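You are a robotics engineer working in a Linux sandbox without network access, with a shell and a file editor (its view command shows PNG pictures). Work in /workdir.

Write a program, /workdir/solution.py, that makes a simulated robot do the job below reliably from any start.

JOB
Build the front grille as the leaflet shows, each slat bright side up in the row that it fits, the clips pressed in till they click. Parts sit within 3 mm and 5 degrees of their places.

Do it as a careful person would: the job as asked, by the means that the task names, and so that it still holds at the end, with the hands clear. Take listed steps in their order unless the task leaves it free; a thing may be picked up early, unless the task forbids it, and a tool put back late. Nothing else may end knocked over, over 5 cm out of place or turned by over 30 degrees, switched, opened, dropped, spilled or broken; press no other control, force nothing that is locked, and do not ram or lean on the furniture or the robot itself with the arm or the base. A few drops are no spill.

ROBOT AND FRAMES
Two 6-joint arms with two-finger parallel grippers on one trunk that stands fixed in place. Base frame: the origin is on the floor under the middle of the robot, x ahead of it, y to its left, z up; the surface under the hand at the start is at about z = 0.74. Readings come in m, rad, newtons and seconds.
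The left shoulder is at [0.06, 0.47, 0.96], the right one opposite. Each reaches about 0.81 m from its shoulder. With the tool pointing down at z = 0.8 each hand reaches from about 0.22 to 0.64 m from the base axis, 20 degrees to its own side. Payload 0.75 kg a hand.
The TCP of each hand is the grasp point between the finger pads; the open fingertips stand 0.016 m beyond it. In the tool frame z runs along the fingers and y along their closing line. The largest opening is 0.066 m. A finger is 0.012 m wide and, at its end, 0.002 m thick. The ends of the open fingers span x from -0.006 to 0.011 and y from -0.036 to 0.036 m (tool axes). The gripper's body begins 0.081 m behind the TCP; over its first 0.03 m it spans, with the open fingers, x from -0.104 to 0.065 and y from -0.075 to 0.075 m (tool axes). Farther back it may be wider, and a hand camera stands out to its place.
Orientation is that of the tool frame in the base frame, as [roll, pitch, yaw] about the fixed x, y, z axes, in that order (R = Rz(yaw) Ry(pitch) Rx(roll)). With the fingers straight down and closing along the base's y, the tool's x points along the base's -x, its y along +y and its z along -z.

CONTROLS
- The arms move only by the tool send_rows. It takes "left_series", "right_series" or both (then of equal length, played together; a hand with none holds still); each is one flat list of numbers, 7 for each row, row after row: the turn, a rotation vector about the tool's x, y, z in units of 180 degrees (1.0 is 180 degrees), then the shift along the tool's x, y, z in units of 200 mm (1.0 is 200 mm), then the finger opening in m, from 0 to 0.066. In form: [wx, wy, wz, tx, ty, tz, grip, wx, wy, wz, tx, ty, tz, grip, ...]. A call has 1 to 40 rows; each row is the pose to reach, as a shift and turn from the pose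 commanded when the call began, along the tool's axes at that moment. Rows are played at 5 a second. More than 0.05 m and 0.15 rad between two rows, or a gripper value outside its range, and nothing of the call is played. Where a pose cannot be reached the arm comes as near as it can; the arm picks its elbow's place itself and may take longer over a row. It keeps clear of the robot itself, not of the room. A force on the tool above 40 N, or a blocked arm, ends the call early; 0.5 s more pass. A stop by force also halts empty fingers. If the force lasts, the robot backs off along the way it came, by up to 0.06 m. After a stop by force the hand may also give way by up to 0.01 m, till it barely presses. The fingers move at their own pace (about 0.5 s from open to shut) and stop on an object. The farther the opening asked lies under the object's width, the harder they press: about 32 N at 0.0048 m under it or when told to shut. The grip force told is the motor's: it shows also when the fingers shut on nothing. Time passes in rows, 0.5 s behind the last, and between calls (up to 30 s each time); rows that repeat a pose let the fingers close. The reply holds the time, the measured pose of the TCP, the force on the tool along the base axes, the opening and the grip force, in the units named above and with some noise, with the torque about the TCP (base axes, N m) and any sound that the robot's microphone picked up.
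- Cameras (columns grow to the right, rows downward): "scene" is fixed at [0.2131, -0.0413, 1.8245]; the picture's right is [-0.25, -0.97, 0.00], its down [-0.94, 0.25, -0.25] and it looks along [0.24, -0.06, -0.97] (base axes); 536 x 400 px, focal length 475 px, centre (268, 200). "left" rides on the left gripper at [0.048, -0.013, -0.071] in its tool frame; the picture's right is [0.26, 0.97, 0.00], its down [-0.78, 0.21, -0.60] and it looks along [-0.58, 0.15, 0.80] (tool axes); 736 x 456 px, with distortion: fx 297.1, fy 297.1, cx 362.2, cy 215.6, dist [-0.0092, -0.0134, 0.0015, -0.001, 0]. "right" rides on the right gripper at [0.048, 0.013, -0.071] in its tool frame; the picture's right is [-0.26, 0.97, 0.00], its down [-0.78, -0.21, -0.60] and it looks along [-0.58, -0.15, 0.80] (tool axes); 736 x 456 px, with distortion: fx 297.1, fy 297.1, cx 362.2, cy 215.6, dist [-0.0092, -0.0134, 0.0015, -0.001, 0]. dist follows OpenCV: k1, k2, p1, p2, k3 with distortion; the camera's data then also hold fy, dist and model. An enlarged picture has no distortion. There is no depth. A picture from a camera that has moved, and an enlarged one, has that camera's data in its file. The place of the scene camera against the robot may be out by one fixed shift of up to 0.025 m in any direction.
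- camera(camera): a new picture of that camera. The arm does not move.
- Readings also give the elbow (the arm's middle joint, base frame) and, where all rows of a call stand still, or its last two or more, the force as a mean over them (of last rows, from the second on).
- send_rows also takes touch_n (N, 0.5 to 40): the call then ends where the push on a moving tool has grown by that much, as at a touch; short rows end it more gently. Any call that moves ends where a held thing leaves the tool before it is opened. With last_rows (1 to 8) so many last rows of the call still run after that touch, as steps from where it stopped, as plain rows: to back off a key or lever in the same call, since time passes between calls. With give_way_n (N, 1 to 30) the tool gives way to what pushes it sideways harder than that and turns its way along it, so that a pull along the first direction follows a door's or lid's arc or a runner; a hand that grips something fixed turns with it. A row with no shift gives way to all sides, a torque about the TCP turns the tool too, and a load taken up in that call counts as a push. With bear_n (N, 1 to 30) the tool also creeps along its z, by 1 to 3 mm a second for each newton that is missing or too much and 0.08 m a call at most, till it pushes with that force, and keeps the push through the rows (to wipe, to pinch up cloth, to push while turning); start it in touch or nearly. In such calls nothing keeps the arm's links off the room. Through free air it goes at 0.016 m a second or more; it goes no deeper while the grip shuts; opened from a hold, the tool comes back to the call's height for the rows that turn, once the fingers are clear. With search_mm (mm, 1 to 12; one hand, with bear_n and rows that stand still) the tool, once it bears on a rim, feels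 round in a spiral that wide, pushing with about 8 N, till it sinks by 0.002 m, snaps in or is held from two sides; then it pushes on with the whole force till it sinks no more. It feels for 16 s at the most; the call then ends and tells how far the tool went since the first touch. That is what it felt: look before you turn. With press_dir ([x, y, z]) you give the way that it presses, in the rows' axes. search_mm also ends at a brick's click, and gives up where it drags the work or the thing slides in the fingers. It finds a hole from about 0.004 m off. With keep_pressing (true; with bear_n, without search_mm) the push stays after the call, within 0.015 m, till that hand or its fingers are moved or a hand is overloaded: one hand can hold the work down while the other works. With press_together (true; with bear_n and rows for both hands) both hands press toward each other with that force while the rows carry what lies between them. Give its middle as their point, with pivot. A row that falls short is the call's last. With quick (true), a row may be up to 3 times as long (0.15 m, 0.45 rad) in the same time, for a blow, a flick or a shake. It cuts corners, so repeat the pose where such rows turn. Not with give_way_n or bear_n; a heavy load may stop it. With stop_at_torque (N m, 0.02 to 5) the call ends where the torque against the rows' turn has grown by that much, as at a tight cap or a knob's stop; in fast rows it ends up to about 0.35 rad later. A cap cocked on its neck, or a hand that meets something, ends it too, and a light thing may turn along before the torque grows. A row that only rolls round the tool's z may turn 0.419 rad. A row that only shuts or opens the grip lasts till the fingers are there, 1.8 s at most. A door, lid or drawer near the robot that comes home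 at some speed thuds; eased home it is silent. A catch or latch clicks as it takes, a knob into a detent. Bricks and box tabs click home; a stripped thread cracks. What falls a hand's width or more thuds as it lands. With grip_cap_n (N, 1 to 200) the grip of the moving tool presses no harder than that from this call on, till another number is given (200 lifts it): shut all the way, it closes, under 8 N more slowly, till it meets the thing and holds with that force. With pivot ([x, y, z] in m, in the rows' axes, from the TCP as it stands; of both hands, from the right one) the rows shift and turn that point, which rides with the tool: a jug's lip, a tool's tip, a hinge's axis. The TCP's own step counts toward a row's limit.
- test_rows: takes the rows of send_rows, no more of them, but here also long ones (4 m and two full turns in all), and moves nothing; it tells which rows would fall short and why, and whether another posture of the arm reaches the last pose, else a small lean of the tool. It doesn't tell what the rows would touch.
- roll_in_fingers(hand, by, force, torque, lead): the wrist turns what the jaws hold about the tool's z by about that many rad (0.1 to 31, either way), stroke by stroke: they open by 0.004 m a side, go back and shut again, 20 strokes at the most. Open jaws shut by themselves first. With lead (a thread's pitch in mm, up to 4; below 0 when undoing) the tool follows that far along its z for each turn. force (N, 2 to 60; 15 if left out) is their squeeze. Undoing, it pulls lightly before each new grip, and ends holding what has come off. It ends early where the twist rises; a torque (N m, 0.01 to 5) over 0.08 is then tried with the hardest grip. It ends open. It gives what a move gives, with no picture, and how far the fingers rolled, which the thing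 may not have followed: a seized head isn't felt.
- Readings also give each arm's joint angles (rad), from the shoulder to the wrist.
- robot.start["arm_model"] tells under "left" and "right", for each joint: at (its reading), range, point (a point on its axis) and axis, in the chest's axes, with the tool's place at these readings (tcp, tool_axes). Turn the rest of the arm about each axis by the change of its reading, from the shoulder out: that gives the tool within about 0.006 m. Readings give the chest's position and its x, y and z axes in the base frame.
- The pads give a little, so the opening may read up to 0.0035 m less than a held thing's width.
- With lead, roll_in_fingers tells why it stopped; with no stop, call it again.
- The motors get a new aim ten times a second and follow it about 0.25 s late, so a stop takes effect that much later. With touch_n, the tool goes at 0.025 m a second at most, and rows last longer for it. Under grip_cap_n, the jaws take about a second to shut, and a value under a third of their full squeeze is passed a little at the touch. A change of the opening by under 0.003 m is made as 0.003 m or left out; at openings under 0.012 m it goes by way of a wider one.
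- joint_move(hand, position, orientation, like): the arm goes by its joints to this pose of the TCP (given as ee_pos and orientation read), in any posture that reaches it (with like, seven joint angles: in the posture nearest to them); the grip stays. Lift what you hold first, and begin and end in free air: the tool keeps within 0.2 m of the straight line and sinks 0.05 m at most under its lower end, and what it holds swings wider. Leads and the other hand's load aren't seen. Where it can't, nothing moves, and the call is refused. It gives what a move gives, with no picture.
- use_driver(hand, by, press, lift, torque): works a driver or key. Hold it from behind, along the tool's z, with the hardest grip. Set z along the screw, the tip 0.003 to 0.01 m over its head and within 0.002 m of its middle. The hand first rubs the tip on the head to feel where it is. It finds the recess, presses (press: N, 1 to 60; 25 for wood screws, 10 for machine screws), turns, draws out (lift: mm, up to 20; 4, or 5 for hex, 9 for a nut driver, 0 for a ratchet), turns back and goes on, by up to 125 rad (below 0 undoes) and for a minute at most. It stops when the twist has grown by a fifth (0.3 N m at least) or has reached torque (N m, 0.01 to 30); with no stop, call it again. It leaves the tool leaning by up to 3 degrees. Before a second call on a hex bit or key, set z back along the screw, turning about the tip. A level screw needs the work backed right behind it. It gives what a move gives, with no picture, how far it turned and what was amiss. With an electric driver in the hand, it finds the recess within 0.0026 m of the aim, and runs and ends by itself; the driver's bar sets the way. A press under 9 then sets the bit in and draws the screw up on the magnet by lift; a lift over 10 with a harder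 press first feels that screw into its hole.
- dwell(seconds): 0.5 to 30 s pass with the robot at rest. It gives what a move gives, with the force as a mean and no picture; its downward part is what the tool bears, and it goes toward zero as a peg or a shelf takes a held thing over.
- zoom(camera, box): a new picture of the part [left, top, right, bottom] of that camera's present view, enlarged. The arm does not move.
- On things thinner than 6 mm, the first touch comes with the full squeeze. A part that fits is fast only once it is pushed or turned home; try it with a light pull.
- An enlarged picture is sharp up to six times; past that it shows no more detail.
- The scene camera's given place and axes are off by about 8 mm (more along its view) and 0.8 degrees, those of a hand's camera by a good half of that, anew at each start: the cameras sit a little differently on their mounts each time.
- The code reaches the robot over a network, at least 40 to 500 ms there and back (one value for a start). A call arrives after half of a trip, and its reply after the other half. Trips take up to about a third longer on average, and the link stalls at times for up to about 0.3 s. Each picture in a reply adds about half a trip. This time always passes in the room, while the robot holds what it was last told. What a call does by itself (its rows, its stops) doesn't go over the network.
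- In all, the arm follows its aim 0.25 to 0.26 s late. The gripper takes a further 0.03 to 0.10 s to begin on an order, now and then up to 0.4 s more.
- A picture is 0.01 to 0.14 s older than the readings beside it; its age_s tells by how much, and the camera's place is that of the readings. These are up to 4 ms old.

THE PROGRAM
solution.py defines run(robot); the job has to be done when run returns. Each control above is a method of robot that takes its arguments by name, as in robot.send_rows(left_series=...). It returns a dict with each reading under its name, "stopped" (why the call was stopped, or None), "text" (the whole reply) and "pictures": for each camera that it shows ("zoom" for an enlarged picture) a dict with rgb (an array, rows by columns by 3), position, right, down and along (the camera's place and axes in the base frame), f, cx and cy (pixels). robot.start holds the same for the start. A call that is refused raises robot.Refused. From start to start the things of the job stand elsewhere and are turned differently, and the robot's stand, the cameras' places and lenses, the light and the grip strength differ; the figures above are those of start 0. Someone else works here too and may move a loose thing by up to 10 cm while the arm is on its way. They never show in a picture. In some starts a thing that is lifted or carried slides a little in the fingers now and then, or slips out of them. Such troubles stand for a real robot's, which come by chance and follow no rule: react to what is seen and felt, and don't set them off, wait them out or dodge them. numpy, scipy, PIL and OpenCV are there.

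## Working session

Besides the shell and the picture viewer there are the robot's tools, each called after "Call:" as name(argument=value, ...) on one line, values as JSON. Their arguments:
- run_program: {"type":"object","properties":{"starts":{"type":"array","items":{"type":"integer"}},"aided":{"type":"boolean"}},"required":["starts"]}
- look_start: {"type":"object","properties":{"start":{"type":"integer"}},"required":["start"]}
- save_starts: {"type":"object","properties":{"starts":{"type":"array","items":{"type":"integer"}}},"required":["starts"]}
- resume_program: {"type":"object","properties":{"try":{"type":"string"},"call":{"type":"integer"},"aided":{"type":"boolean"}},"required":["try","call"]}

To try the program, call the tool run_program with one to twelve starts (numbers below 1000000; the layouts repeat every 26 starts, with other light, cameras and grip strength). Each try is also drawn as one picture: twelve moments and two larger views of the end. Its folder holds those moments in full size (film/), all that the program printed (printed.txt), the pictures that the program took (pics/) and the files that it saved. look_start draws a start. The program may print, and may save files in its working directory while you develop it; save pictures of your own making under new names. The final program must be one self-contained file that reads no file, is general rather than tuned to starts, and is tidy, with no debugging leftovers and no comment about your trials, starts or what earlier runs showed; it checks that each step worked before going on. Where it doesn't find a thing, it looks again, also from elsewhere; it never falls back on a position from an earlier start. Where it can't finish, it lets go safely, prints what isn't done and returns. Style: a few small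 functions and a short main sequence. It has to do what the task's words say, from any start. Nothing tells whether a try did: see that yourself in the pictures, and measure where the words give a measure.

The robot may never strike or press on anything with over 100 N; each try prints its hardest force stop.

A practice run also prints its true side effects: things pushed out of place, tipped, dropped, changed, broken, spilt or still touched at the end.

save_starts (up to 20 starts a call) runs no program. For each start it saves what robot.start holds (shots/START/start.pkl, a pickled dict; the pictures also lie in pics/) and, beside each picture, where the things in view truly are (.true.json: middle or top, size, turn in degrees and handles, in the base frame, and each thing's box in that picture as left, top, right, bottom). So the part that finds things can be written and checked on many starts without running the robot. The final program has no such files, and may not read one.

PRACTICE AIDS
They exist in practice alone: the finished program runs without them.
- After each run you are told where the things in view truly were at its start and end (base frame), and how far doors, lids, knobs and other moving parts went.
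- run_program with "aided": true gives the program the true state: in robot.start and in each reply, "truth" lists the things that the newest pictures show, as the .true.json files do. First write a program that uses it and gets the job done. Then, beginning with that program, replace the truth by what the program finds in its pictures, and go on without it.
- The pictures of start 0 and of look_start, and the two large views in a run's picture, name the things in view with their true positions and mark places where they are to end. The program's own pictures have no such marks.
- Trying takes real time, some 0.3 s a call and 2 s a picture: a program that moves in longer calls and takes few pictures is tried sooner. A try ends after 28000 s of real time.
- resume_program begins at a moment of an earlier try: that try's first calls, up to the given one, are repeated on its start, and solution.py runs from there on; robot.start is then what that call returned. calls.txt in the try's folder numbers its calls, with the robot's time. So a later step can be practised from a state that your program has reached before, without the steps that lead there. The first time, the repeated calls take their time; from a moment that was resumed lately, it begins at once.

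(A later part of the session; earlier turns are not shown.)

```bash
cd /workdir && cat src/a_geometry.py src/b_view.py src/f_bench.py
```

```text
"""Builds the front grille: five slats, the surround and four push clips.

The arms calibrate themselves on the frame's honeycomb. Parts are found with the scene
camera, measured with the hand cameras, and looked at again after every step.
Poses are 4x4 matrices; lengths are in metres.
"""
import collections
import copy
import functools
import heapq
import itertools

import cv2
import numpy as np
from numpy.linalg import inv, norm
from scipy.optimize import least_squares
from scipy.spatial import ConvexHull, cKDTree
from scipy.spatial.transform import Rotation

TABLE = 0.74
X, Y, Z = np.eye(3)


class Trouble(Exception):
    """A step did not go as planned."""


# ---------------------------------------------------------------- geometry

def pose(position=(0, 0, 0), turn=(0, 0, 0)):
    T = np.eye(4)
    T[:3, :3] = cv2.Rodrigues(np.array(turn, float))[0]
    T[:3, 3] = position
    return T


def turned(axis, degrees):
    return pose(turn=np.multiply(axis, np.radians(degrees)))


def turn_of(T):
    return cv2.Rodrigues(np.ascontiguousarray(T[:3, :3]))[0].ravel()


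def apply(T, points):
    return np.asarray(points) @ T[:3, :3].T + T[:3, 3]


def stepped(T, step):
    """T shifted by step[:3] and turned about its own origin by step[3:], in world axes."""
    return pose(T[:3, 3] + step[:3], step[3:]) @ pose(-T[:3, 3]) @ T


def step_to(A, B):
    return np.r_[B[:3, 3] - A[:3, 3], turn_of(B @ inv(A))]


def raised(T, height):
    return pose(height * Z) @ T


def unit(vector):
    return vector / norm(vector, axis=-1, keepdims=True)


def axes_along(position, way):
    """The pose whose x axis points that way and whose y axis is level."""
    T, level = pose(position), unit(np.cross(Z, way))
    T[:3, :3] = np.c_[unit(way), level, np.cross(unit(way), level)]
    return T


def yaw_of(T):
    return np.arctan2(T[1, 0], T[0, 0])


def prism(corners, low, high):
    return np.array([[x, y, z] for z in (low, high) for x, y in corners])


def rectangle(half_x, half_y):
    return np.array([[1, 1], [-1, 1], [-1, -1], [1, -1]]) * [half_x, half_y]


def box(low, high):
    return np.array(list(itertools.product(*zip(low, high))), float)


def circle(radius, count=16):
    angles = np.arange(count) * 2 * np.pi / count
    return radius * np.c_[np.cos(angles), np.sin(angles)]


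def along(starts, ends, spacing):
    """Evenly spaced points on segments, and each point's direction."""
    points, ways = [], []
    for a, b in zip(starts, ends):
        count = max(1, round(norm(b - a) / spacing))
        points.append(a + np.outer((np.arange(count) + 0.5) / count, b - a))
        ways.append(np.tile(unit(b - a), (count, 1)))
    return np.vstack(points), np.vstack(ways)


class Body:
    """Convex solids, each given by its corners."""

    def __init__(self, solids):
        self.solids = solids
        hulls = [ConvexHull(corners) for corners in solids]
        self.planes = [np.unique(hull.equations.round(7), axis=0) for hull in hulls]
        edges = [hull.points[sorted(pair)] for hull in hulls for face in hull.simplices
                 for pair in itertools.combinations(face, 2)]
        points = [np.linspace(a, b, 2 + min(20, int(norm(b - a) / 0.006))) for a, b in edges]
        self.points = np.unique(np.vstack(points).round(6), axis=0)
        self.middle = (self.points.min(axis=0) + self.points.max(axis=0)) / 2
        self.radius = norm(self.points - self.middle, axis=1).max()

    def distance(self, points):
        return min((planes[:, :3] @ points.T + planes[:, 3:]).max(axis=0).min() for planes in self.planes)


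def gap(a, A, b, B):
    """How far the body a at the pose A is from b at B; below zero where they overlap."""
    T = inv(B) @ A
    apart = norm(apply(T, a.middle) - b.middle) - a.radius - b.radius
    return apart if apart > 0.03 else min(b.distance(apply(T, a.points)), a.distance(apply(inv(T), b.points)))
# ---------------------------------------------------------------- pictures

AREA = np.array([[0.2, -0.8], [0.8, 0.8]])


def camera_pose(picture):
    u, _, v = np.linalg.svd(np.c_[picture["right"], picture["down"], picture["along"]])
    T = pose(picture["position"])
    T[:3, :3] = u @ v
    return T


class View:
    """A picture with the corrected pose of its camera."""

    def __init__(self, picture, T):
        self.T, self.f = T, picture["f"]
        self.centre = np.array([picture["cx"], picture["cy"]]) - 0.5
        self.dist = picture.get("dist", np.zeros(5))
        self.rgb = cv2.GaussianBlur(picture["rgb"].astype(np.float32), (0, 0), 0.6)
        self.light = self.rgb.mean(axis=2)
        self.warmth = self.rgb[..., 0] - self.rgb[..., 2]

    def project(self, points):
        x, y, z = np.moveaxis(apply(inv(self.T), points), -1, 0)
        z = np.maximum(z, 1e-6)
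        x, y = x / z, y / z
        k1, k2, p1, p2, _ = self.dist
        r2 = np.minimum(x * x + y * y, 3)
        k = 1 + k1 * r2 + k2 * r2 * r2
        bent = [x * k + 2 * p1 * x * y + p2 * (r2 + 2 * x * x),
                y * k + 2 * p2 * x * y + p1 * (r2 + 2 * y * y)]
        return np.stack(bent, axis=-1) * self.f + self.centre

    def sample(self, image, pixels):
        """The image at a two-dimensional array of pixels; NaN outside the picture."""
        pixels = np.clip(pixels, -9, 9999).astype(np.float32)
        return cv2.remap(image, pixels, None, cv2.INTER_LINEAR, borderValue=(np.nan,) * 3)

    def without(self, T, solids, margin, keep=False):
        """A copy in which convex solids at T are blanked out, but for the pixels to keep."""
        mask = np.zeros(self.light.shape, np.uint8)
        for corners in solids:
            points = apply(T, along(*silhouette(self, T, [corners]), 0.002)[0])
            pixels = self.project(points[apply(inv(self.T), points)[:, 2] > 0.004])
            if len(pixels):
                cv2.fillConvexPoly(mask, cv2.convexHull(np.int32(pixels)), 1)
        mask = cv2.dilate(mask, np.ones((2 * margin + 1,) * 2)) > keep
        view = copy.copy(self)
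        view.rgb = np.where(mask[..., None], np.float32(np.nan), self.rgb)
        view.light, view.warmth = view.rgb.mean(axis=2), view.rgb[..., 0] - view.rgb[..., 2]
        return view


def changes(view, earlier):
    """The pixels in which two pictures of a fixed camera differ."""
    ratio = cv2.GaussianBlur(np.log((view.light + 15) / (earlier.light + 15)), (0, 0), 1.5)
    return cv2.dilate(np.uint8(abs(ratio - np.median(ratio)) > 0.2), np.ones((3, 3)))


def usual(view, image):
    """The image's value on the bare table."""
    top = view.sample(np.dstack([image, view.warmth / (view.light + 20)]), view.project(grid(*AREA, TABLE, 0.005)))
    return np.median(top[..., 0][top[..., 1] > 0.12])


def greyness(view):
    """One on metal, paper and black plastic; zero on the table."""
    return np.nan_to_num(np.clip(1.5 - 2 * view.warmth / usual(view, view.warmth), 0, 1))


def blackness(view):
    return np.clip(2.5 - 4 * view.rgb[..., 0] / usual(view, view.rgb[..., 0]), 0, 1)


def yellowness(view):
    return np.nan_to_num(view.warmth / (view.rgb[..., 0] + 20))


def narrow(view, image, width):
    """The image without the things in it that are wider than width."""
    radius = int(width / 2 * view.f / (view.T[2, 3] - TABLE) * abs(view.T[2, 2]))
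    return cv2.morphologyEx(image, cv2.MORPH_TOPHAT, np.ones((2 * radius + 1,) * 2))


def grid(low, high, height, cell):
    xs, ys = np.meshgrid(np.arange(low[0], high[0], cell), np.arange(low[1], high[1], cell))
    return np.dstack([xs, ys, np.full(xs.shape, height)])


def silhouette(view, T, solids):
    """The outlines of convex solids as segments that have the outside on their left."""
    starts, ends = [], []
    for corners in solids:
        seen = apply(inv(view.T) @ T, corners)
        flat = (seen[:, :2] / np.maximum(seen[:, 2:], 0.005)).astype(np.float32)
        hull = cv2.convexHull(flat, returnPoints=False).ravel()
        starts += list(corners[hull])
        ends += list(corners[np.roll(hull, -1)])
    return starts, ends


def find_edges(view, image, points, ways, reach):
    """Where the image rises most steeply outward, near each point of an outline."""
    pixels = view.project(points)
    ahead = unit(view.project(points + 1e-4 * ways) - pixels + 1e-9)
    outward = ahead[:, ::-1] * [1, -1]
    offsets = np.arange(-reach - 1, reach + 1.1, 0.5)
    lines = pixels[:, None] + offsets[:, None] * outward[:, None]
    profile = sum(view.sample(image, lines + k * ahead[:, None]) for k in (-1, 0, 1)) / 3
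    rise = np.nan_to_num(profile[:, 4:] - profile[:, :-4])
    peak = np.clip(rise.argmax(axis=1), 1, rise.shape[1] - 2)
    before, best, after = (rise[np.arange(len(peak)), peak + k] for k in (-1, 0, 1))
    fine = np.clip(0.25 * (after - before) / np.maximum(2 * best - before - after, 1e-6), -0.5, 0.5)
    return pixels + (offsets[peak + 2] + fine)[:, None] * outward, outward, best


def fit_outline(T, views, outline, image_of, spread, reaches, spacing=0.004):
    """Refines the pose T until outline(view, T) lies on the edges in the pictures.

    spread is the uncertainty of T in its own axes. Returns the pose and the share of the
    visible outline that is borne out.
    """
    step, spread = np.zeros(6), np.asarray(spread, float) + 1e-9
    images = [image_of(view) for view in views]

    def at(step):
        return T @ pose(step[:3] * spread[:3], step[3:] * spread[3:])

    def misses(step):
        return np.concatenate([((view.project(apply(at(step), points)) - found) * outward).sum(axis=1)
                               for view, points, found, outward in matches])

    for reach in reaches:
        matches, visible, now = [], 0, at(step)
        for view, image in zip(views, images):
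            points, ways = along(*outline(view, now), spacing)
            seen = np.isfinite(view.sample(image, view.project(apply(now, points))[None])[0])
            found, outward, rise = find_edges(view, image, apply(now, points), ways @ now[:3, :3].T, reach)
            good = seen & (rise > max(4, 0.35 * np.percentile(rise, 90)))
            matches.append((view, points[good], found[good], outward[good]))
            visible += seen.sum()
        step = least_squares(lambda s: np.r_[misses(s), s], step, loss="cauchy",
                             f_scale=max(0.7, reach / 5)).x
    return at(step), (np.abs(misses(step)) < 1.2).sum() / max(visible, 12)


def shows(view, T, solids):
    """Whether the view leaves no doubt against grey solids being at T."""
    cores = np.vstack([(corners + corners.mean(axis=0)) / 2 for corners in solids])
    grey = view.sample(greyness(view) + 0 * view.light, view.project(apply(T, cores))[None])
    return (grey < 0.5).sum() <= 0.2 * np.isfinite(grey).sum()


def best_matches(view, image, area, height, cell, polygons, yaws, margin):
    """The flat poses at which a shape stands out from its surroundings, with scores, best first."""
    def stamp(canvas, T, corner):
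        corners = [np.int32(16 * (p @ T[:2, :2].T + T[:2, 3] - corner) / cell) for p in polygons]
        for polygon in corners:
            cv2.fillPoly(canvas, [polygon], 1, shift=4)
        return canvas, cv2.dilate(canvas, np.ones((2 * round(margin / cell) + 1,) * 2))

    top = np.nan_to_num(view.sample(image, view.project(grid(*area, height, cell))))
    radius = int((max(norm(p, axis=1).max() for p in polygons) + margin) / cell) + 2
    best, best_yaw = np.full(top.shape, -1.0), np.zeros(top.shape)
    for yaw in yaws:
        shape, wider = stamp(np.zeros((2 * radius + 1,) * 2, np.uint8), turned(Z, yaw), -radius * cell)
        kernel = shape / shape.sum() - (wider - shape) / (wider - shape).sum()
        score = cv2.filter2D(top, -1, kernel, borderType=cv2.BORDER_CONSTANT)
        best_yaw[score > best], best = yaw, np.maximum(best, score)
    while True:
        row, column = np.unravel_index(best.argmax(), best.shape)
        T = pose([*(area[0] + cell * np.array([column, row])), height]) @ turned(Z, best_yaw[row, column])
        yield best[row, column], T
        best[stamp(np.zeros(top.shape, np.uint8), T, area[0])[1] > 0] = best[row, column] = -1
# ---------------------------------------------------------------- moving about

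LIFT = 0.07
TABLE_TOP = Body([box([-1, -2, 0], [2, 2, TABLE])])
PLATFORM = Body([box([-1, -2, 0], [0.19, 2, 0.9])])
SLAT_GAZES = [pose(-0.055 * X), pose(0.055 * X)]
WIDE_GAZES = [pose(0.04 * Y) @ turned(X, -8), pose(-0.04 * Y) @ turned(X, 8)]
HAND_BOXES = np.array([[[-20, -76, -98], [20, 76, -70]], [[-40, -30, -200], [32, 30, -88]],
                       [[18, -26, -92], [65, 26, -68]], [[-118, -27, -137], [-38, 27, -92]]]) / 1000


@functools.lru_cache(maxsize=None)
def hand_body(width):
    return Body(finger_solids(width) + [box(*corners) for corners in HAND_BOXES])


def carried(arm, T):
    """The hand at T and what it holds, each with its pose."""
    return [(hand_body(round(arm.width, 3)), T)] + ([(arm.load.body, T @ inv(arm.grasp.pose))] if arm.load else [])


def gaps(bodies, things):
    return np.array([min(gap(*body, *thing) for body in bodies) for thing in things])


class Bench:
    """Both arms, the cameras, and the things on the table, each a body with its pose."""

    def __init__(self, robot):
        self.robot, self.things = robot, {}
        self.arms = [Arm(robot, side) for side in ("left", "right")]
        self.scene_pose = camera_pose(robot.start["pictures"]["scene"])
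        self.frame, self.grille = None, [prism(FRAME_OUTLINE, 0, FRAME_HEIGHT)]
        self.scene = self.earlier = self.stray = None
        for arm in self.arms:
            arm.jump(arm.parked)

    def other(self, arm):
        return self.arms[arm is self.arms[0]]

    def walls(self):
        """What a hand in transit has to keep clear of: everything low counts as a raised table."""
        leaflet = [self.things["leaflet"]] if "leaflet" in self.things else []
        return [(TABLE_TOP, pose(0.04 * Z)), (PLATFORM, np.eye(4))] + leaflet

    def travel(self, arm, q):
        """Takes the arm to q, by a higher and nearer way where the straight one is not free."""
        if q is None:
            raise Trouble(f"a pose is out of the {arm.side} arm's reach")
        if arm.lost:
            arm.jump(arm.goal)
        things, ends = self.walls() + carried(self.other(arm), self.other(arm).tool()), [arm.tool(arm.goal), arm.tool(q)]
        needed = np.min([gaps(carried(arm, T), things) for T in ends], axis=0).clip(max=0.025) - 0.002
        best = -0.012, None
        for rise, back in ((0, 0), (0.04, 0.01), (0.08, 0.04), (0.14, 0.02), (0.06, 0.1), (0.14, 0.1), (0.2, 0.15)):
            vias = [arm.solve(pose(rise * Z + back * unit((arm.shoulder - T[:3, 3]) * [1, 1, 0])) @ T) for T in ends]
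            stops = [arm.goal] + [via for via in vias if via is not None and rise] + [q]
            path = [row for a, b in zip(stops, stops[1:]) for row in arm.swing(a, b)]
            spare = min((gaps(carried(arm, arm.tool(row)), things) - needed).min() for row in path)
            best = max(best, (spare, path), key=lambda option: option[0])
            if spare >= 0:
                break
        if rise: LOG('travel', arm.side, rise, back, round(best[0], 4))
        if best[1] is None:
            raise Trouble(f"there is no free way for the {arm.side} arm")
        if not arm.follow(best[1]):
            raise Trouble(f"the {arm.side} arm was stopped: {arm.reply['stopped']}")

    def park(self, *arms):
        for arm in arms:
            if norm(arm.goal - arm.parked) > 0.01:
                self.travel(arm, arm.parked)

    def eye_posture(self, arm, eye, gaze):
        """The posture in which the camera is at eye, whose z axis lies this far off the fingers' way."""
        return arm.solve(eye @ DOWN @ turned(Y, gaze) @ pose(-arm.mount[:3, 3]))

    def is_free(self, arm, q):
        return gaps([(hand_body(OPEN), arm.tool(q))], self.walls()).min() > 0.012

    def look_from(self, arm, q):
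        self.park(self.other(arm))
        arm.grip = OPEN
        self.travel(arm, q)
        arm.rest()
        return arm.unfingered(arm.look())

    def look_across(self, T, distance, shifts):
        """Views from above with T's x axis across the picture, one for each shift; the hand leans if it must."""
        point = T[:3, 3]
        arms = sorted(self.arms, key=lambda arm: norm(arm.shoulder - point))
        for lean, arm in itertools.product(np.arange(0, 0.8, 0.07), arms):
            above = pose(point, lean * unit(np.cross(point - arm.shoulder, Z))) @ pose(turn=yaw_of(T) * Z)
            paths = [[self.eye_posture(arm, above @ shift @ turned(Z, spin) @ pose(distance * Z), 15) for shift in shifts]
                     for spin in (90, -90)]
            paths = [path for path in paths if all(q is not None and self.is_free(arm, q) for q in path)]
            if paths:
                return [self.look_from(arm, q) for q in min(paths, key=lambda path: abs(path[0][5] - arm.goal[5]))]
        LOG('cannot look at', point)
        return []

    def look_around(self, point, count=3):
        """Close views of a point, from directions that differ as much as the arms allow."""
        def cost(option):
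            arm, q, way, strain = option
            likeness = sum(max(0, 0.55 - norm(way - other)) for _, _, other, _ in chosen)
            effort = (arm is not chosen[-1][0]) + 0.15 * norm(q - chosen[-1][1]) if chosen else 0
            return strain + 12 * likeness + effort

        options, chosen, grille = [], [], Body(self.grille)
        for arm, tilt, way, spin, gaze in itertools.product(self.arms, (17, 30, 42), range(0, 360, 30), range(0, 360, 45), (15, 33)):
            eye = pose(point) @ turned(Z, way) @ turned(Y, tilt) @ turned(Z, spin) @ pose(0.17 * Z)
            q = self.eye_posture(arm, eye, gaze)
            if q is not None:
                hidden = max(0, 0.006 - grille.distance(apply(inv(self.frame), np.linspace(point, eye[:3, 3], 30))))
                options.append((arm, q, eye[:3, 2], tilt / 20 + gaze / 40 + 5 * max(0, 0.9 - q[2]) + 400 * hidden))
        for _ in range(count):
            chosen += itertools.islice((option for option in sorted(options, key=cost) if self.is_free(*option[:2])), 1)
        LOG('around', *['%s %s %.1f %.2f;' % (a.side[0], w.round(2), s, q[2]) for a, q, w, s in chosen])
        return [self.look_from(arm, q) for arm, q, _, _ in sorted(chosen, key=lambda option: option[0].side)]

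    def side_views(self, arm):
        """Enlarged views by the scene camera of the fingers from the side, against the bare table."""
        scene, options = self.scene, []
        points = grid([0.36, -0.6], [0.53, 0.61], TABLE + 0.19, 0.08).reshape(-1, 3)
        around = scene.project(points[:, None] + grid([-0.05] * 2, [0.05] * 2, 0, 0.005).reshape(-1, 3))
        clutter = np.nan_to_num(scene.sample(blackness(scene), around), nan=1).mean(axis=1)
        for (point, share), spin, side in itertools.product(zip(points, clutter), range(0, 360, 20), (90, -90)):
            q = arm.solve(axes_along(point, scene.T[:3, 3] - point) @ turned(X, spin) @ turned(Z, side))
            if q is not None:
                options.append((10 * share ** 0.5 + 0.4 * norm(q - arm.goal) + 5 * max(0, q[4] - 1.5), q))
        self.park(self.other(arm))
        options.sort(key=lambda option: option[0])
        for _, q in options:
            if norm(q - arm.goal) > 0.6 and self.is_free(arm, q):
                self.travel(arm, q)
                arm.rest()
                size = np.array(scene.light.shape[::-1]) / 2
                middle = np.clip(scene.project(arm.tool()[:3, 3]) / 2, size / 11, size * 10 / 11)
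                window = np.r_[middle - size / 12, middle + size / 12].round()
                yield View(self.robot.zoom(camera="scene", box=window.tolist())["pictures"]["zoom"], scene.T)

    def overview(self):
        """The scene camera's whole view, put together from four enlarged quarters."""
        self.park(*self.arms)
        height, width = (size // 2 for size in self.robot.start["pictures"]["scene"]["rgb"].shape[:2])
        quarters = [self.robot.zoom(camera="scene", box=[x, y, x + width, y + height])["pictures"]["zoom"]
                    for y in (0, height) for x in (0, width)]
        a, b, c, d = (quarter["rgb"] for quarter in quarters)
        return View(dict(quarters[0], rgb=np.vstack([np.hstack([a, b]), np.hstack([c, d])])), self.scene_pose)

    def sightings(self):
        """The scene camera's view and then, for as long as more are asked for, the hands' views.

        The grille is blanked out, but for what has changed on it since the step began.
        """
        self.scene = self.overview()
        self.earlier = self.earlier or self.scene
        if self.note_things(self.scene):
            self.measure_frame(self.look_across(self.frame, 0.27, SLAT_GAZES))
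        yield self.scene.without(self.frame, self.grille, 1, changes(self.scene, self.earlier))
        for y in (0, 0.3, -0.3, 0.55, -0.55):
            for view in self.look_across(pose([0.48, y, TABLE]), 0.33, [np.eye(4)]):
                yield view.without(self.frame, self.grille, 1)

    def measure_frame(self, views):
        """Takes the frame's place from the views, and brings each of them into line with it."""
        def fit(views):
            return fit_outline(self.frame, views, frame_edges, off_frame, [0.004, 0.004, 0, 0, 0, 0.02], (9, 4, 3, 3))

        frame, share = fit(views)
        LOG('frame', round(share, 2), mm(step_to(self.frame, frame)[[0, 1, 5]]))
        if share > 0.5:
            self.frame = frame
            for view in views:
                view.T = frame @ inv(fit([view])[0]) @ view.T

    def measure_stand(self, views):
        if "stand" in self.things:
            body, T = self.things["stand"]
            self.things["stand"] = body, fit_stand(views, T, 9)

    def note_things(self, view):
        """Notes where the larger things stand that a hand may meet; tells whether the frame has moved."""
        frame, share = spot_frame(view, [0.01, 0.01, 0, 0, 0, 0.05])
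        moved = share > 0.5 and norm(step_to(self.frame, frame) * [1, 1, 0, 0, 0, 0.15]) > 0.005
        if moved:
            LOG('frame moved', mm(step_to(self.frame, frame)))
            self.frame = frame
        found = {"stand": (spot_stand(view), STAND_SOLIDS), "leaflet": (spot_leaflet(view, self.frame), [LEAFLET_SOLID]),
                 "rest": (spot_rest(view), [prism(bar, 0, 0.012) for bar in REST_BARS])}
        LOG('things', round(share, 2), mm(step_to(self.frame, frame)[[0, 1, 5]]), np.round([v[0][0] for v in found.values()], 2))
        self.things = {name: (Body(solids), T) for name, ((score, T), solids) in found.items() if score > 0.15}
        return moved

    def set_up(self):
        """Ties the scene camera and both arms to the frame."""
        for _ in range(3):
            scene = self.overview()
            seen, _ = spot_frame(scene, [0.01, 0.01, 0.03, 0.01, 0.01, 0.05])
            self.frame = frame = pose([*seen[:2, 3], TABLE], yaw_of(seen) * Z)
            self.scene_pose = scene.T = frame @ inv(seen) @ scene.T
            self.note_things(scene)
            views = []
            for arm in self.arms:
                views.append(watch_honeycomb(self, arm, frame))
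                self.park(arm)
            if not self.note_things(self.overview()) and all(len(v) >= 7 and calibrate(arm, v, frame) for arm, v in zip(self.arms, views)):
                for arm in self.arms:
                    find_fingers(self, arm)
                return
            self.arms = [Arm(self.robot, arm.side) for arm in self.arms]
            for arm in self.arms:
                arm.jump(arm.parked)
        raise Trouble("the arms could not be calibrated on the frame")
```

```bash
cd /workdir && cat src/d_calibrate.py src/e_parts.py; cat dev/ed.py dev/lg.sh dev/sm.py
```

```text
# ---------------------------------------------------------------- calibration

FRAME_OUTLINE = np.array([[191.5, 99.5], [-191.5, 99.5], [-148, -99.5], [148, -99.5]]) / 1000
FRAME_HEIGHT, FLOOR = 0.029, 0.004
CELL = np.array([0.009715, 0.00865])
FIRST_CELL = -CELL / [2, 3]
GAZE = pose(turn=-0.26 * Y)


def frame_edges(view, T):
    return silhouette(view, T, [prism(FRAME_OUTLINE, 0, FRAME_HEIGHT)])


def nearest_cell(points):
    """The honeycomb's lattice vectors nearest to the given ones."""
    row = np.round(points[..., 1] / CELL[1])
    column = np.round(points[..., 0] / CELL[0] - row / 2) + row / 2
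    return np.stack([column, row], axis=-1) * CELL


def find_cells(view, frame, threshold):
    """The middles of the honeycomb's cells in the frame's axes, as the view's pose has them."""
    pixel, half, corner = 0.0005, 12, np.array([-0.2, -0.12])
    patch = grid([-half * pixel] * 2, [(half + 0.5) * pixel] * 2, 0, pixel)[..., :2]
    sides = np.abs((patch - nearest_cell(patch)) @ circle(1, 6).T).max(axis=2)
    cell = cv2.GaussianBlur(np.float32(np.clip((sides - 0.0039) / pixel, 0, 1)), (0, 0), 1.2)
    floor = view.sample(np.log(view.light + 8), view.project(apply(frame, grid(corner, -corner, FLOOR, pixel))))
    score = cv2.matchTemplate(cv2.GaussianBlur(np.nan_to_num(floor), (0, 0), 0.7), cell, cv2.TM_CCOEFF_NORMED)
    peaks = (score == cv2.dilate(score, np.ones((11, 11)))) & (score > threshold) & (score < 0.999)
    v, u = np.array(np.nonzero(peaks[1:-1, 1:-1])) + 1
    before, after = np.c_[score[v, u - 1], score[v - 1, u]], np.c_[score[v, u + 1], score[v + 1, u]]
    fine = 0.5 * (after - before) / (2 * score[v, u, None] - before - after + 1e-9)
    return corner + (np.c_[u, v] + fine + half) * pixel


def link_cells(cells):
    """The largest patch of neighbouring cells, and where each lies in an exact lattice."""
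    steps = nearest_cell(circle(CELL[0], 6))
    gaps, neighbours = cKDTree(cells).query(cells[:, None] + steps)
    best, left = {}, set(range(len(cells)))
    while len(left) > len(best):
        queue = [left.pop()]
        patch = {queue[0]: np.zeros(2)}
        for i in queue:
            for step, gap, j in zip(steps, gaps[i], neighbours[i]):
                if gap < 0.0022 and j in left:
                    left.remove(j)
                    queue.append(j)
                    patch[j] = patch[i] + step
        best = max(best, patch, key=len)
    seen, exact = cells[list(best)], np.array(list(best.values()))
    return seen, exact + nearest_cell((seen - exact).mean(axis=0) - FIRST_CELL) + FIRST_CELL


def aim_by_honeycomb(view, frame):
    """Corrects the view's pose, up to whole cells; tells whether that worked."""
    def on_floor(cells):
        return apply(frame, np.insert(cells, 2, FLOOR, axis=1))

    def misses(step):
        view.T = stepped(start, step)
        return (view.project(on_floor(exact)) - pixels).ravel()

    for threshold in (0.45, 0.65, 0.7):
        cells = find_cells(view, frame, threshold)
        if len(cells) < 50:
            return False
        seen, exact = link_cells(cells)
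        start, pixels = view.T, view.project(on_floor(seen))
        step = least_squares(misses, np.zeros(6), loss="soft_l1", f_scale=0.3, x_scale=0.01).x
        miss = np.median(np.abs(misses(step)))
    return len(seen) >= 50 and miss < 0.15


def fit_arm(arm, views, level_weight):
    """Fits the joint offsets, the base and the camera's mount to the measured camera poses."""
    spread = np.r_[[0.1] * 6, 0.03, 0.03, 0.01, 0.02, 0.02, 0.04, [0.02] * 6]
    weights = np.r_[level_weight, level_weight, 1, 0.25, 0.25, 0.25] / 0.0002

    def misses(x):
        offsets, base, step = (x * spread).reshape(3, 6)
        arm.offsets, arm.mount = offsets, stepped(arm.given_mount, step)
        arm.base = stepped(pose(arm.shoulder), base) @ pose(-arm.shoulder)
        return np.array([step_to(arm.tool(view.q) @ arm.mount, view.T) * weights for view in views])

    x = least_squares(lambda x: np.r_[misses(x).ravel(), x], np.zeros(18), loss="soft_l1", f_scale=2).x
    return np.abs(misses(x)).max(axis=1)


def finger_edges(view, _):
    """The straight edges of both fingertips that the hand's camera sees against the table."""
    corners = np.array([[7.5, 0, 15.7], [-1.5, 0, 15.7], [-17.8, 4.5, -30], [13.5, 13.25, -10], [8.3, 2.1, 15.7]])
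    a = corners / 1000 + (view.width / 2 - 0.0001) * Y
    b = a * [1, -1, 1]
    return [*a[[1, 2, 4]], *b[[0, 1, 3]]], [*a[[0, 1, 3]], *b[[1, 2, 4]]]


def viewpoints(arm, frame, count, rng):
    """Well spread arm postures from which the hand's camera sees the honeycomb."""
    postures = []
    for _ in range(1500):
        tilt, spin = rng.uniform(-0.65, 0.65, 2), rng.uniform(-np.pi, np.pi)
        middle = apply(frame, [rng.uniform(-0.05, 0.05), 0, 0])
        gaze = pose(middle, [*tilt, 0]) @ pose(rng.uniform(0.2, 0.28) * Z, spin * Z) @ DOWN
        T = gaze @ inv(GAZE) @ pose(-arm.mount[:3, 3])
        q = arm.solve(T)
        if q is not None and norm(tilt) < 0.65 and abs(q[5]) < 2.4 and 0.29 < T[0, 3] < 0.55 and T[2, 3] > TABLE + 0.11:
            postures.append(q)
    if len(postures) < count:
        raise Trouble(f"the {arm.side} hand cannot look at the frame")
    postures = np.array(postures)
    scaled = postures / postures.std(axis=0)
    chosen = [0]
    while len(chosen) < count:
        chosen.append(cKDTree(scaled[chosen]).query(scaled)[0].argmax())
    return sorted(postures[chosen], key=lambda q: q[5])


def count_cells(arm, views, frame):
    """Shifts the views by whole cells till they agree with each other and with the frame's outline."""
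    def contrast(shift):
        T, total = pose(frame[:3, :2] @ shift) @ frame, 0
        for view, (points, ways) in zip(views, outlines):
            rise = find_edges(view, view.light, apply(T, points), ways @ T[:3, :3].T, 1)[2]
            total += np.clip(rise - 15, 0, 25).sum()
        return total

    misses = [step_to(view.T, arm.tool(view.q) @ arm.mount)[:3] @ frame[:3, :2] for view in views]
    for view, miss in zip(views, misses):
        view.T = pose(frame[:3, :2] @ nearest_cell(miss - misses[0] + nearest_cell(misses[0]))) @ view.T
    outlines = [along(*frame_edges(view, frame), 0.01) for view in views]
    shifts = np.unique(nearest_cell(grid([-0.06] * 2, [0.06] * 2, 0, 0.004)).reshape(-1, 2), axis=0)
    shift = max(shifts, key=contrast)
    for view in views:
        view.T = pose(-frame[:3, :2] @ shift) @ view.T


def watch_honeycomb(bench, arm, frame):
    """Views of the honeycomb from many postures, each with its camera's pose worked out."""
    views = []
    for q in viewpoints(arm, frame, 11, np.random.default_rng(0)):
        bench.travel(arm, q)
        arm.rest()
        view = arm.look()
        if aim_by_honeycomb(view, frame):
            views.append(view)
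    return views


def calibrate(arm, views, frame):
    """Makes the true pose of the arm's camera known against the frame."""
    fit_arm(arm, views, 0)
    views = [arm.unfingered(view) for view in views]
    count_cells(arm, views, frame)
    misses = fit_arm(arm, views, 1)
    LOG('calibrated', arm.side, len(views), misses.round(1))
    return np.median(misses) < 4


def find_fingers(bench, arm):
    """Makes the fingers' true place known against the hand's camera."""
    spot = pose([0.42, 1.3 * arm.shoulder[1], TABLE + 0.14]) @ DOWN
    bench.travel(arm, arm.solve(spot))
    views = []
    for width in (0.04, OPEN):
        arm.set_grip(width)
        views.append(arm.look((184, 90, 552, 318)))
        views[-1].T = arm.mount
    fingers, share = fit_outline(np.eye(4), views, finger_edges, lambda view: view.light,
                                 [0.001] * 3 + [0.004, 0.004, 0.05], (20, 8, 3, 3), 0.001)
    LOG('fingers', round(share, 2), mm(step_to(np.eye(4), fingers)))
    if share > 0.5:
        arm.tip, arm.mount = fingers, inv(fingers) @ arm.mount
# ---------------------------------------------------------------- finding things

SLAT_LENGTHS = [0.330, 0.318, 0.306, 0.294, 0.282]
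SURROUND_OUTER = np.array([[186, 95], [-186, 95], [-145, -95], [145, -95]]) / 1000
SURROUND_INNER = np.array([[155, 75], [-155, 75], [-123, -75], [123, -75]]) / 1000
SURROUND_HEIGHT = 0.015
RAILS = [np.r_[SURROUND_OUTER[[k - 1, k]], SURROUND_INNER[[k, k - 1]]] for k in range(4)]
SURROUND_SOLIDS = [prism(rail, 0, SURROUND_HEIGHT) for rail in RAILS]
CLIP_SOLIDS = [prism(circle(0.0087), 0, 0.0098), prism(circle(0.0031, 8), -0.026, 0)]
POSTS = 0.055 * np.outer([-1.5, -0.5, 0.5, 1.5], X)
STAND_SOLIDS = [prism(rectangle(0.103, 0.024), 0, 0.003)] + [prism(rectangle(0.0083, 0.0083), 0, 0.034) + p for p in POSTS]
REST_BARS = [rectangle(0.007, 0.095) + [x, 0] for x in (-0.085, 0.085)]
LEAFLET_SOLID = np.array([[x, y, z] for x, z in ((0, 0), (0.193, 0), (0.085, 0.275)) for y in (-0.21, 0.21)])


def spot(view, image, height, cell, polygons, yaws, area=AREA):
    """The score and the pose on the table of the best match for a shape at this height."""
    score, T = next(best_matches(view, image, area, TABLE + height, cell, polygons, yaws, 0.012))
    return score, raised(T, -height)


def off_frame(view):
    return view.warmth + view.light / 2


def spot_frame(view, spread):
    _, T = spot(view, narrow(view, greyness(view), 0.3), FRAME_HEIGHT / 2, 0.004, [FRAME_OUTLINE], range(0, 360, 3))
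    return fit_outline(T, [view], frame_edges, off_frame, spread, (14, 6, 3, 3))


def fit_stand(views, T, reach):
    return fit_outline(T, views, lambda view, T: silhouette(view, T, STAND_SOLIDS), lambda view: -view.warmth,
                       [0.003, 0.003, 0, 0, 0, 0.03], (reach, 3, 2), 0.002)[0]


def spot_stand(view):
    image = np.clip(4 * yellowness(view) - 1.6, 0, 1)
    score, T = spot(view, image, 0.005, 0.002, [STAND_SOLIDS[0][:4, :2]], range(0, 180, 3))
    return score, fit_stand([view], T, 5)


def spot_rest(view):
    image = np.clip(np.nan_to_num(view.warmth) / usual(view, view.warmth) - 1, 0, 0.3) / 0.3
    return spot(view, image * (yellowness(view) < 0.55), 0.012, 0.002, REST_BARS, range(0, 180, 3))


def spot_leaflet(view, frame):
    """The leaflet's front edge beyond the frame, with table before it and paper behind it."""
    pale = np.clip(1.6 - 2 * yellowness(view) / usual(view, yellowness(view)), 0, 1)
    image, options = pale - narrow(view, pale, 0.05), []
    for yaw in range(-40, 41, 2):
        spots = apply(pose([0.72, 0, TABLE]) @ turned(Z, yaw), grid([-0.3, -0.7], [0.3, 0.7], 0, 0.004))
        strips = cv2.blur(np.nan_to_num(view.sample(image, view.project(spots))), (5, 105))
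        rise = np.roll(strips, -3, axis=1) - np.roll(strips, 3, axis=1)
        score = (rise - spots[..., 0] + 0.7) * (abs(spots[..., :2] - [0.74, frame[1, 3]]) < [0.12, 0.25]).all(axis=2)
        options.append((score.max(), pose(spots.reshape(-1, 3)[score.argmax()]) @ turned(Z, yaw)))
    return max(options, key=lambda option: option[0])


def spot_surround(view):
    return spot(view, narrow(view, greyness(view), 0.07), SURROUND_HEIGHT, 0.004, RAILS, range(0, 360, 3))


def spot_slats(view, area=AREA):
    """Rough poses and lengths of the grey bars in a view."""
    image, steps, found = narrow(view, greyness(view), 0.05), np.arange(-0.25, 0.25, 0.001), []
    for score, T in best_matches(view, image, area, TABLE + 0.024, 0.002, [rectangle(0.13, 0.004)],
                                 np.arange(0, 180, 1.5), 0.012):
        if score < 0.4:
            return found
        lines = apply(T, np.outer(steps, X) + 0.003 * np.outer([-1, 0, 1], Y)[:, None])
        bare = steps[~(view.sample(image, view.project(lines)).max(axis=0) > 0.5)]
        start, end = bare[bare < 0].max(initial=-1), bare[bare >= 0].min(initial=1)
        if 0.2 < end - start < 0.4:
            found.append((T @ pose((start + end) / 2 * X), end - start))


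def spot_clips(view):
    """Rough places of small black things, the likeliest first."""
    image = narrow(view, np.nan_to_num(blackness(view), nan=1), 0.04) * np.isfinite(view.light)
    matches = best_matches(view, image, AREA, TABLE + 0.02, 0.002, [circle(0.007)], [0], 0.014)
    return [T[:3, 3] for score, T in itertools.islice(matches, 6) if score > 0.45]


def slat_end(views, T, width):
    """The top's end of a bar that runs along T's x axis, and how well it stands out in the views."""
    def mean(x, y, long, wide):
        blurred = cv2.blur(colour, (round(long / cell) | 1, round(wide / cell) | 1))
        return np.roll(blurred, (-round(y / cell), -round(x / cell)), (0, 1))

    cell, best = 0.0004, (0, None)
    for height in np.arange(-0.02, 0.0201, 0.001):
        spots, total = apply(T, grid([0.1, -0.018], [0.2, 0.018], height, cell)), 0
        for view in views:
            colour = view.sample(view.colour, view.project(spots))
            hidden, colour = np.isnan(colour[..., 0]), np.nan_to_num(colour)
            inside = mean(-0.007, 0, 0.01, width - 0.001)
            left, right = (norm(inside - mean(-0.007, side * (width / 2 + 0.0012), 0.01, 0.002), axis=2) for side in (1, -1))
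            edge = norm(mean(-0.0008, 0, 0.0012, width - 0.002) - mean(0.0008, 0, 0.0012, width - 0.002), axis=2)
            total += (left * right * edge) ** (1 / 6) * (cv2.dilate(np.uint8(hidden), np.ones((5, 9))) == 0)
        total, spots = total[26:-26, 32:-8] / len(views), spots[26:-26, 32:-8]
        if total.max() >= best[0]:
            best = total.max(), spots.reshape(-1, 3)[total.argmax()]
    return best


def measure_slat(views, T):
    """The pose and the nominal length of the slat whose top is near T; None if the views show none."""
    def shine(across):
        line = apply(T, np.outer(np.linspace(-0.1, 0.1, 20), X) + across * Y)
        return np.nanmedian([view.sample(view.light, view.project(line)[None]) / usual(view, view.light) for view in views])

    for view in views:
        view.colour = np.dstack([0.4 * view.light, view.warmth])
    found = {width: [slat_end(views, T @ turned(Z, way), width) for way in (180, 0)] for width in (0.01, 0.016)}
    (a, start), (b, end) = found[0.01]
    T, roll, depth = axes_along((start + end) / 2, end - start), 0, 0.007
    LOG('shine', round(shine(0), 2), np.round([[s for s, _ in found[w]] for w in found], 1).ravel())
    if shine(0) < 0.4:
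        roll, depth = 180, 0.008
        if sum(score for score, _ in found[0.016]) > a + b - 0.5:
            (a, start), (b, end) = found[0.016]
            T, depth = axes_along((start + end) / 2, end - start), 0.005
            roll = 90 * np.sign(shine(-0.006) - shine(0.006))
    misses = np.abs(np.array(SLAT_LENGTHS) - 0.003 - norm(end - start))
    LOG('slat', mm(norm(end - start)), roll, mm(T[2, 3] - TABLE), mm(T[2, 0]))
    if misses.min() < 0.005 and min(a, b) > 3.5:
        return T @ pose(-depth * Z) @ turned(X, roll), SLAT_LENGTHS[misses.argmin()]


def surround_edges(*_):
    outer, inner = (np.insert(corners, 2, SURROUND_HEIGHT, axis=1) for corners in (SURROUND_OUTER[::-1], SURROUND_INNER))
    return np.r_[outer, inner], np.r_[np.roll(outer, -1, axis=0), np.roll(inner, -1, axis=0)]


def clip_edges(view, T):
    return silhouette(view, T, [CLIP_SOLIDS[0], CLIP_SOLIDS[1] * [1, 1, 0.8] - 0.005 * Z])


def redness(view):
    return view.rgb[..., 0]


def measure_clips(views, near):
    """The poses of the clips around a point, the nearest first."""
    def black(points, radius):
        shades, seen = [], 0
        for view in views:
            size, pixels = 1 + int(2 * radius * view.f / norm(view.T[:3, 3] - near)), view.project(points)
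            shades.append(view.sample(cv2.blur(np.nan_to_num(blackness(view), nan=0.8), (size, size)), pixels))
            seen += np.isfinite(view.sample(view.light, pixels))
        shades = np.nan_to_num(shades)
        return (shades.min(axis=0) + shades.mean(axis=0)) / 2 * (seen >= 2)

    def fit(guess, outline, tilt):
        return fit_outline(guess @ pose(-0.005 * Z), views, outline, redness, [0.003] * 3 + [tilt, tilt, 0], (8, 4, 3, 3), 0.0015)

    spots = np.vstack([grid(near[:2] - 0.045, near[:2] + 0.045, TABLE + z, 0.0015) for z in np.arange(0.006, 0.044, 0.002)])
    scores, clips = black(spots, 0.007), []
    while scores.max() > 0.6:
        head = spots.reshape(-1, 3)[scores.argmax()]
        if head[2] > TABLE + 0.028:
            T, share = fit(pose(head), lambda view, T: silhouette(view, T, CLIP_SOLIDS[:1]), 0)
        else:
            lying = [pose(head) @ turned(Z, yaw) @ turned(Y, 80) for yaw in range(0, 360, 5)]
            shanks = np.array([apply(T, np.outer(np.linspace(-0.029, -0.009, 9), Z)) for T in lying])
            T, share = max(fit(lying[black(shanks, 0.002).mean(axis=1).argmax()], clip_edges, 0.15),
                           fit(pose(head) @ DOWN, clip_edges, 0.03), key=lambda option: option[1])
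        LOG('clip', round(scores.max(), 2), round(share, 2), mm(T[:3, 3] - [0, 0, TABLE]), T[:3, 2].round(2))
        if share > 0.35 and share + scores.max() > 1.2:
            clips.append(axes_along(T[:3, 3], -T[:3, 2]) @ turned(Y, -90) if abs(T[2, 2]) < 0.9 else T)
        scores[norm(spots[..., :2] - head[:2], axis=-1) < 0.016] = 0
    return sorted(clips, key=lambda T: norm(T[:2, 3] - near[:2]))


def measure_held(view, tool, held):
    """Where a clip lies in the fingers, from a side view; None if the view does not show it."""
    def match(image, polygons, cell, yaws):
        return next(best_matches(view, image, np.array([[-0.06] * 2, [0.06] * 2]), 0, cell, polygons, yaws, 0.002))

    low, high = np.percentile(redness(view), (3, 70))
    dark, side = np.clip(1 - 2 * (redness(view) - low) / (high - low), -0.5, 0.5), turned(X, 90)
    view.T = inv(tool @ side) @ view.T
    clear, fingers = match(dark, [FINGER_SIDE], 0.0002, np.arange(-3, 3.1, 0.5))
    view.T = inv(fingers) @ view.T
    dark[np.isnan(view.without(inv(side), finger_solids(0.01), 2).light)] = 0
    head = side @ pose(apply(inv(side) @ held, 0.005 * Z) * [1, 1, 0])
    shapes = [apply(inv(head) @ held, solid)[:, :2] for solid in CLIP_SOLIDS]
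    shapes = [shape[ConvexHull(shape).vertices] for shape in shapes]
    rough = np.degrees(yaw_of(match(dark, shapes, 0.0006, range(0, 360, 4))[1]))
    score, seen = match(dark, shapes, 0.0002, rough + np.arange(-4, 4.1, 0.5))
    LOG('held', round(clear, 2), round(score, 2), mm(step_to(inv(side) @ head, seen)[:2]), round(np.degrees(yaw_of(seen))), mm(fingers[:2, 3]))
    if clear > 0.55 and score > 0.35 and norm(apply(side, seen[:3, 3]) - TIP) < 0.03:
        return side @ seen @ inv(head) @ held
import glob
def path(f): return glob.glob('/workdir/src/'+f+'*')[0]
def sub(f,a,b,n=1):
    s=open(path(f)).read(); assert s.count(a)>=1,(f,a); open(path(f),'w').write(s.replace(a,b) if n==0 else s.replace(a,b,n))
def cut(f,a,b,new):
    s=open(path(f)).read(); i=s.index(a); j=s.index(b,i) if b else len(s); open(path(f),'w').write(s[:i]+new+s[j:])
#!/bin/bash
# lg.sh run start [pattern of lines to drop] [from call] [to call]
grep -v '^ \|^$' /workdir/runs/$(printf %03d $1)_start$2/log.txt | awk -v a=${4:-0} -v b=${5:-99999} '$1>=a && $1<=b' | grep -Ev " (${3:-zzz})" | tr -s ' ' | sed 's/\[ /[/g; s/ \]/]/g' | cut -c1-230
# sm.py run [starts]: short summary of full runs
import sys,glob,re,pickle,os
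n=int(sys.argv[1]); dirs=sorted(glob.glob('/workdir/runs/%03d_start*'%n),key=lambda d:int(d.split('start')[1]))
for d in dirs:
    s=int(d.split('start')[1])
    if sys.argv[2:] and str(s) not in sys.argv[2:]: continue
    out=[]
    for l in open(d+'/log.txt'):
        w=l.split(None,1)
        if len(w)<2: continue
        if w[1].startswith('====='):
            m=w[1].split(); out.append('| %s%s@%s'%(m[1][0]+m[2][0] if m[1]!='the' else 'S',"'"*int(m[-1]),w[0]))
        elif w[1].startswith('TROUBLE'): out.append('T(%s)'%w[1][8:45].strip())
        elif w[1].startswith('STOP'): out.append('STOP(%s)'%re.sub(r'.*?\): ','',w[1])[:32].strip())
        elif w[1].startswith('frame moved'): out.append('FRAME MOVED')
        elif w[1].startswith('cannot'): out.append('nolook')
        elif w[1].startswith('plan'): out.append('p%.0f/%d'%(float(w[1].split()[1]),w[1].count(';')-2))
        elif w[1].startswith('press'): out.append('click' if w[1].strip().endswith('1') else 'NOCLICK')
        elif 'Error' in l: out.append(l.strip())
    print(s,s%26,' '.join(out)); print('   ',open(d+'/printed.txt').read().strip()[-200:])
```

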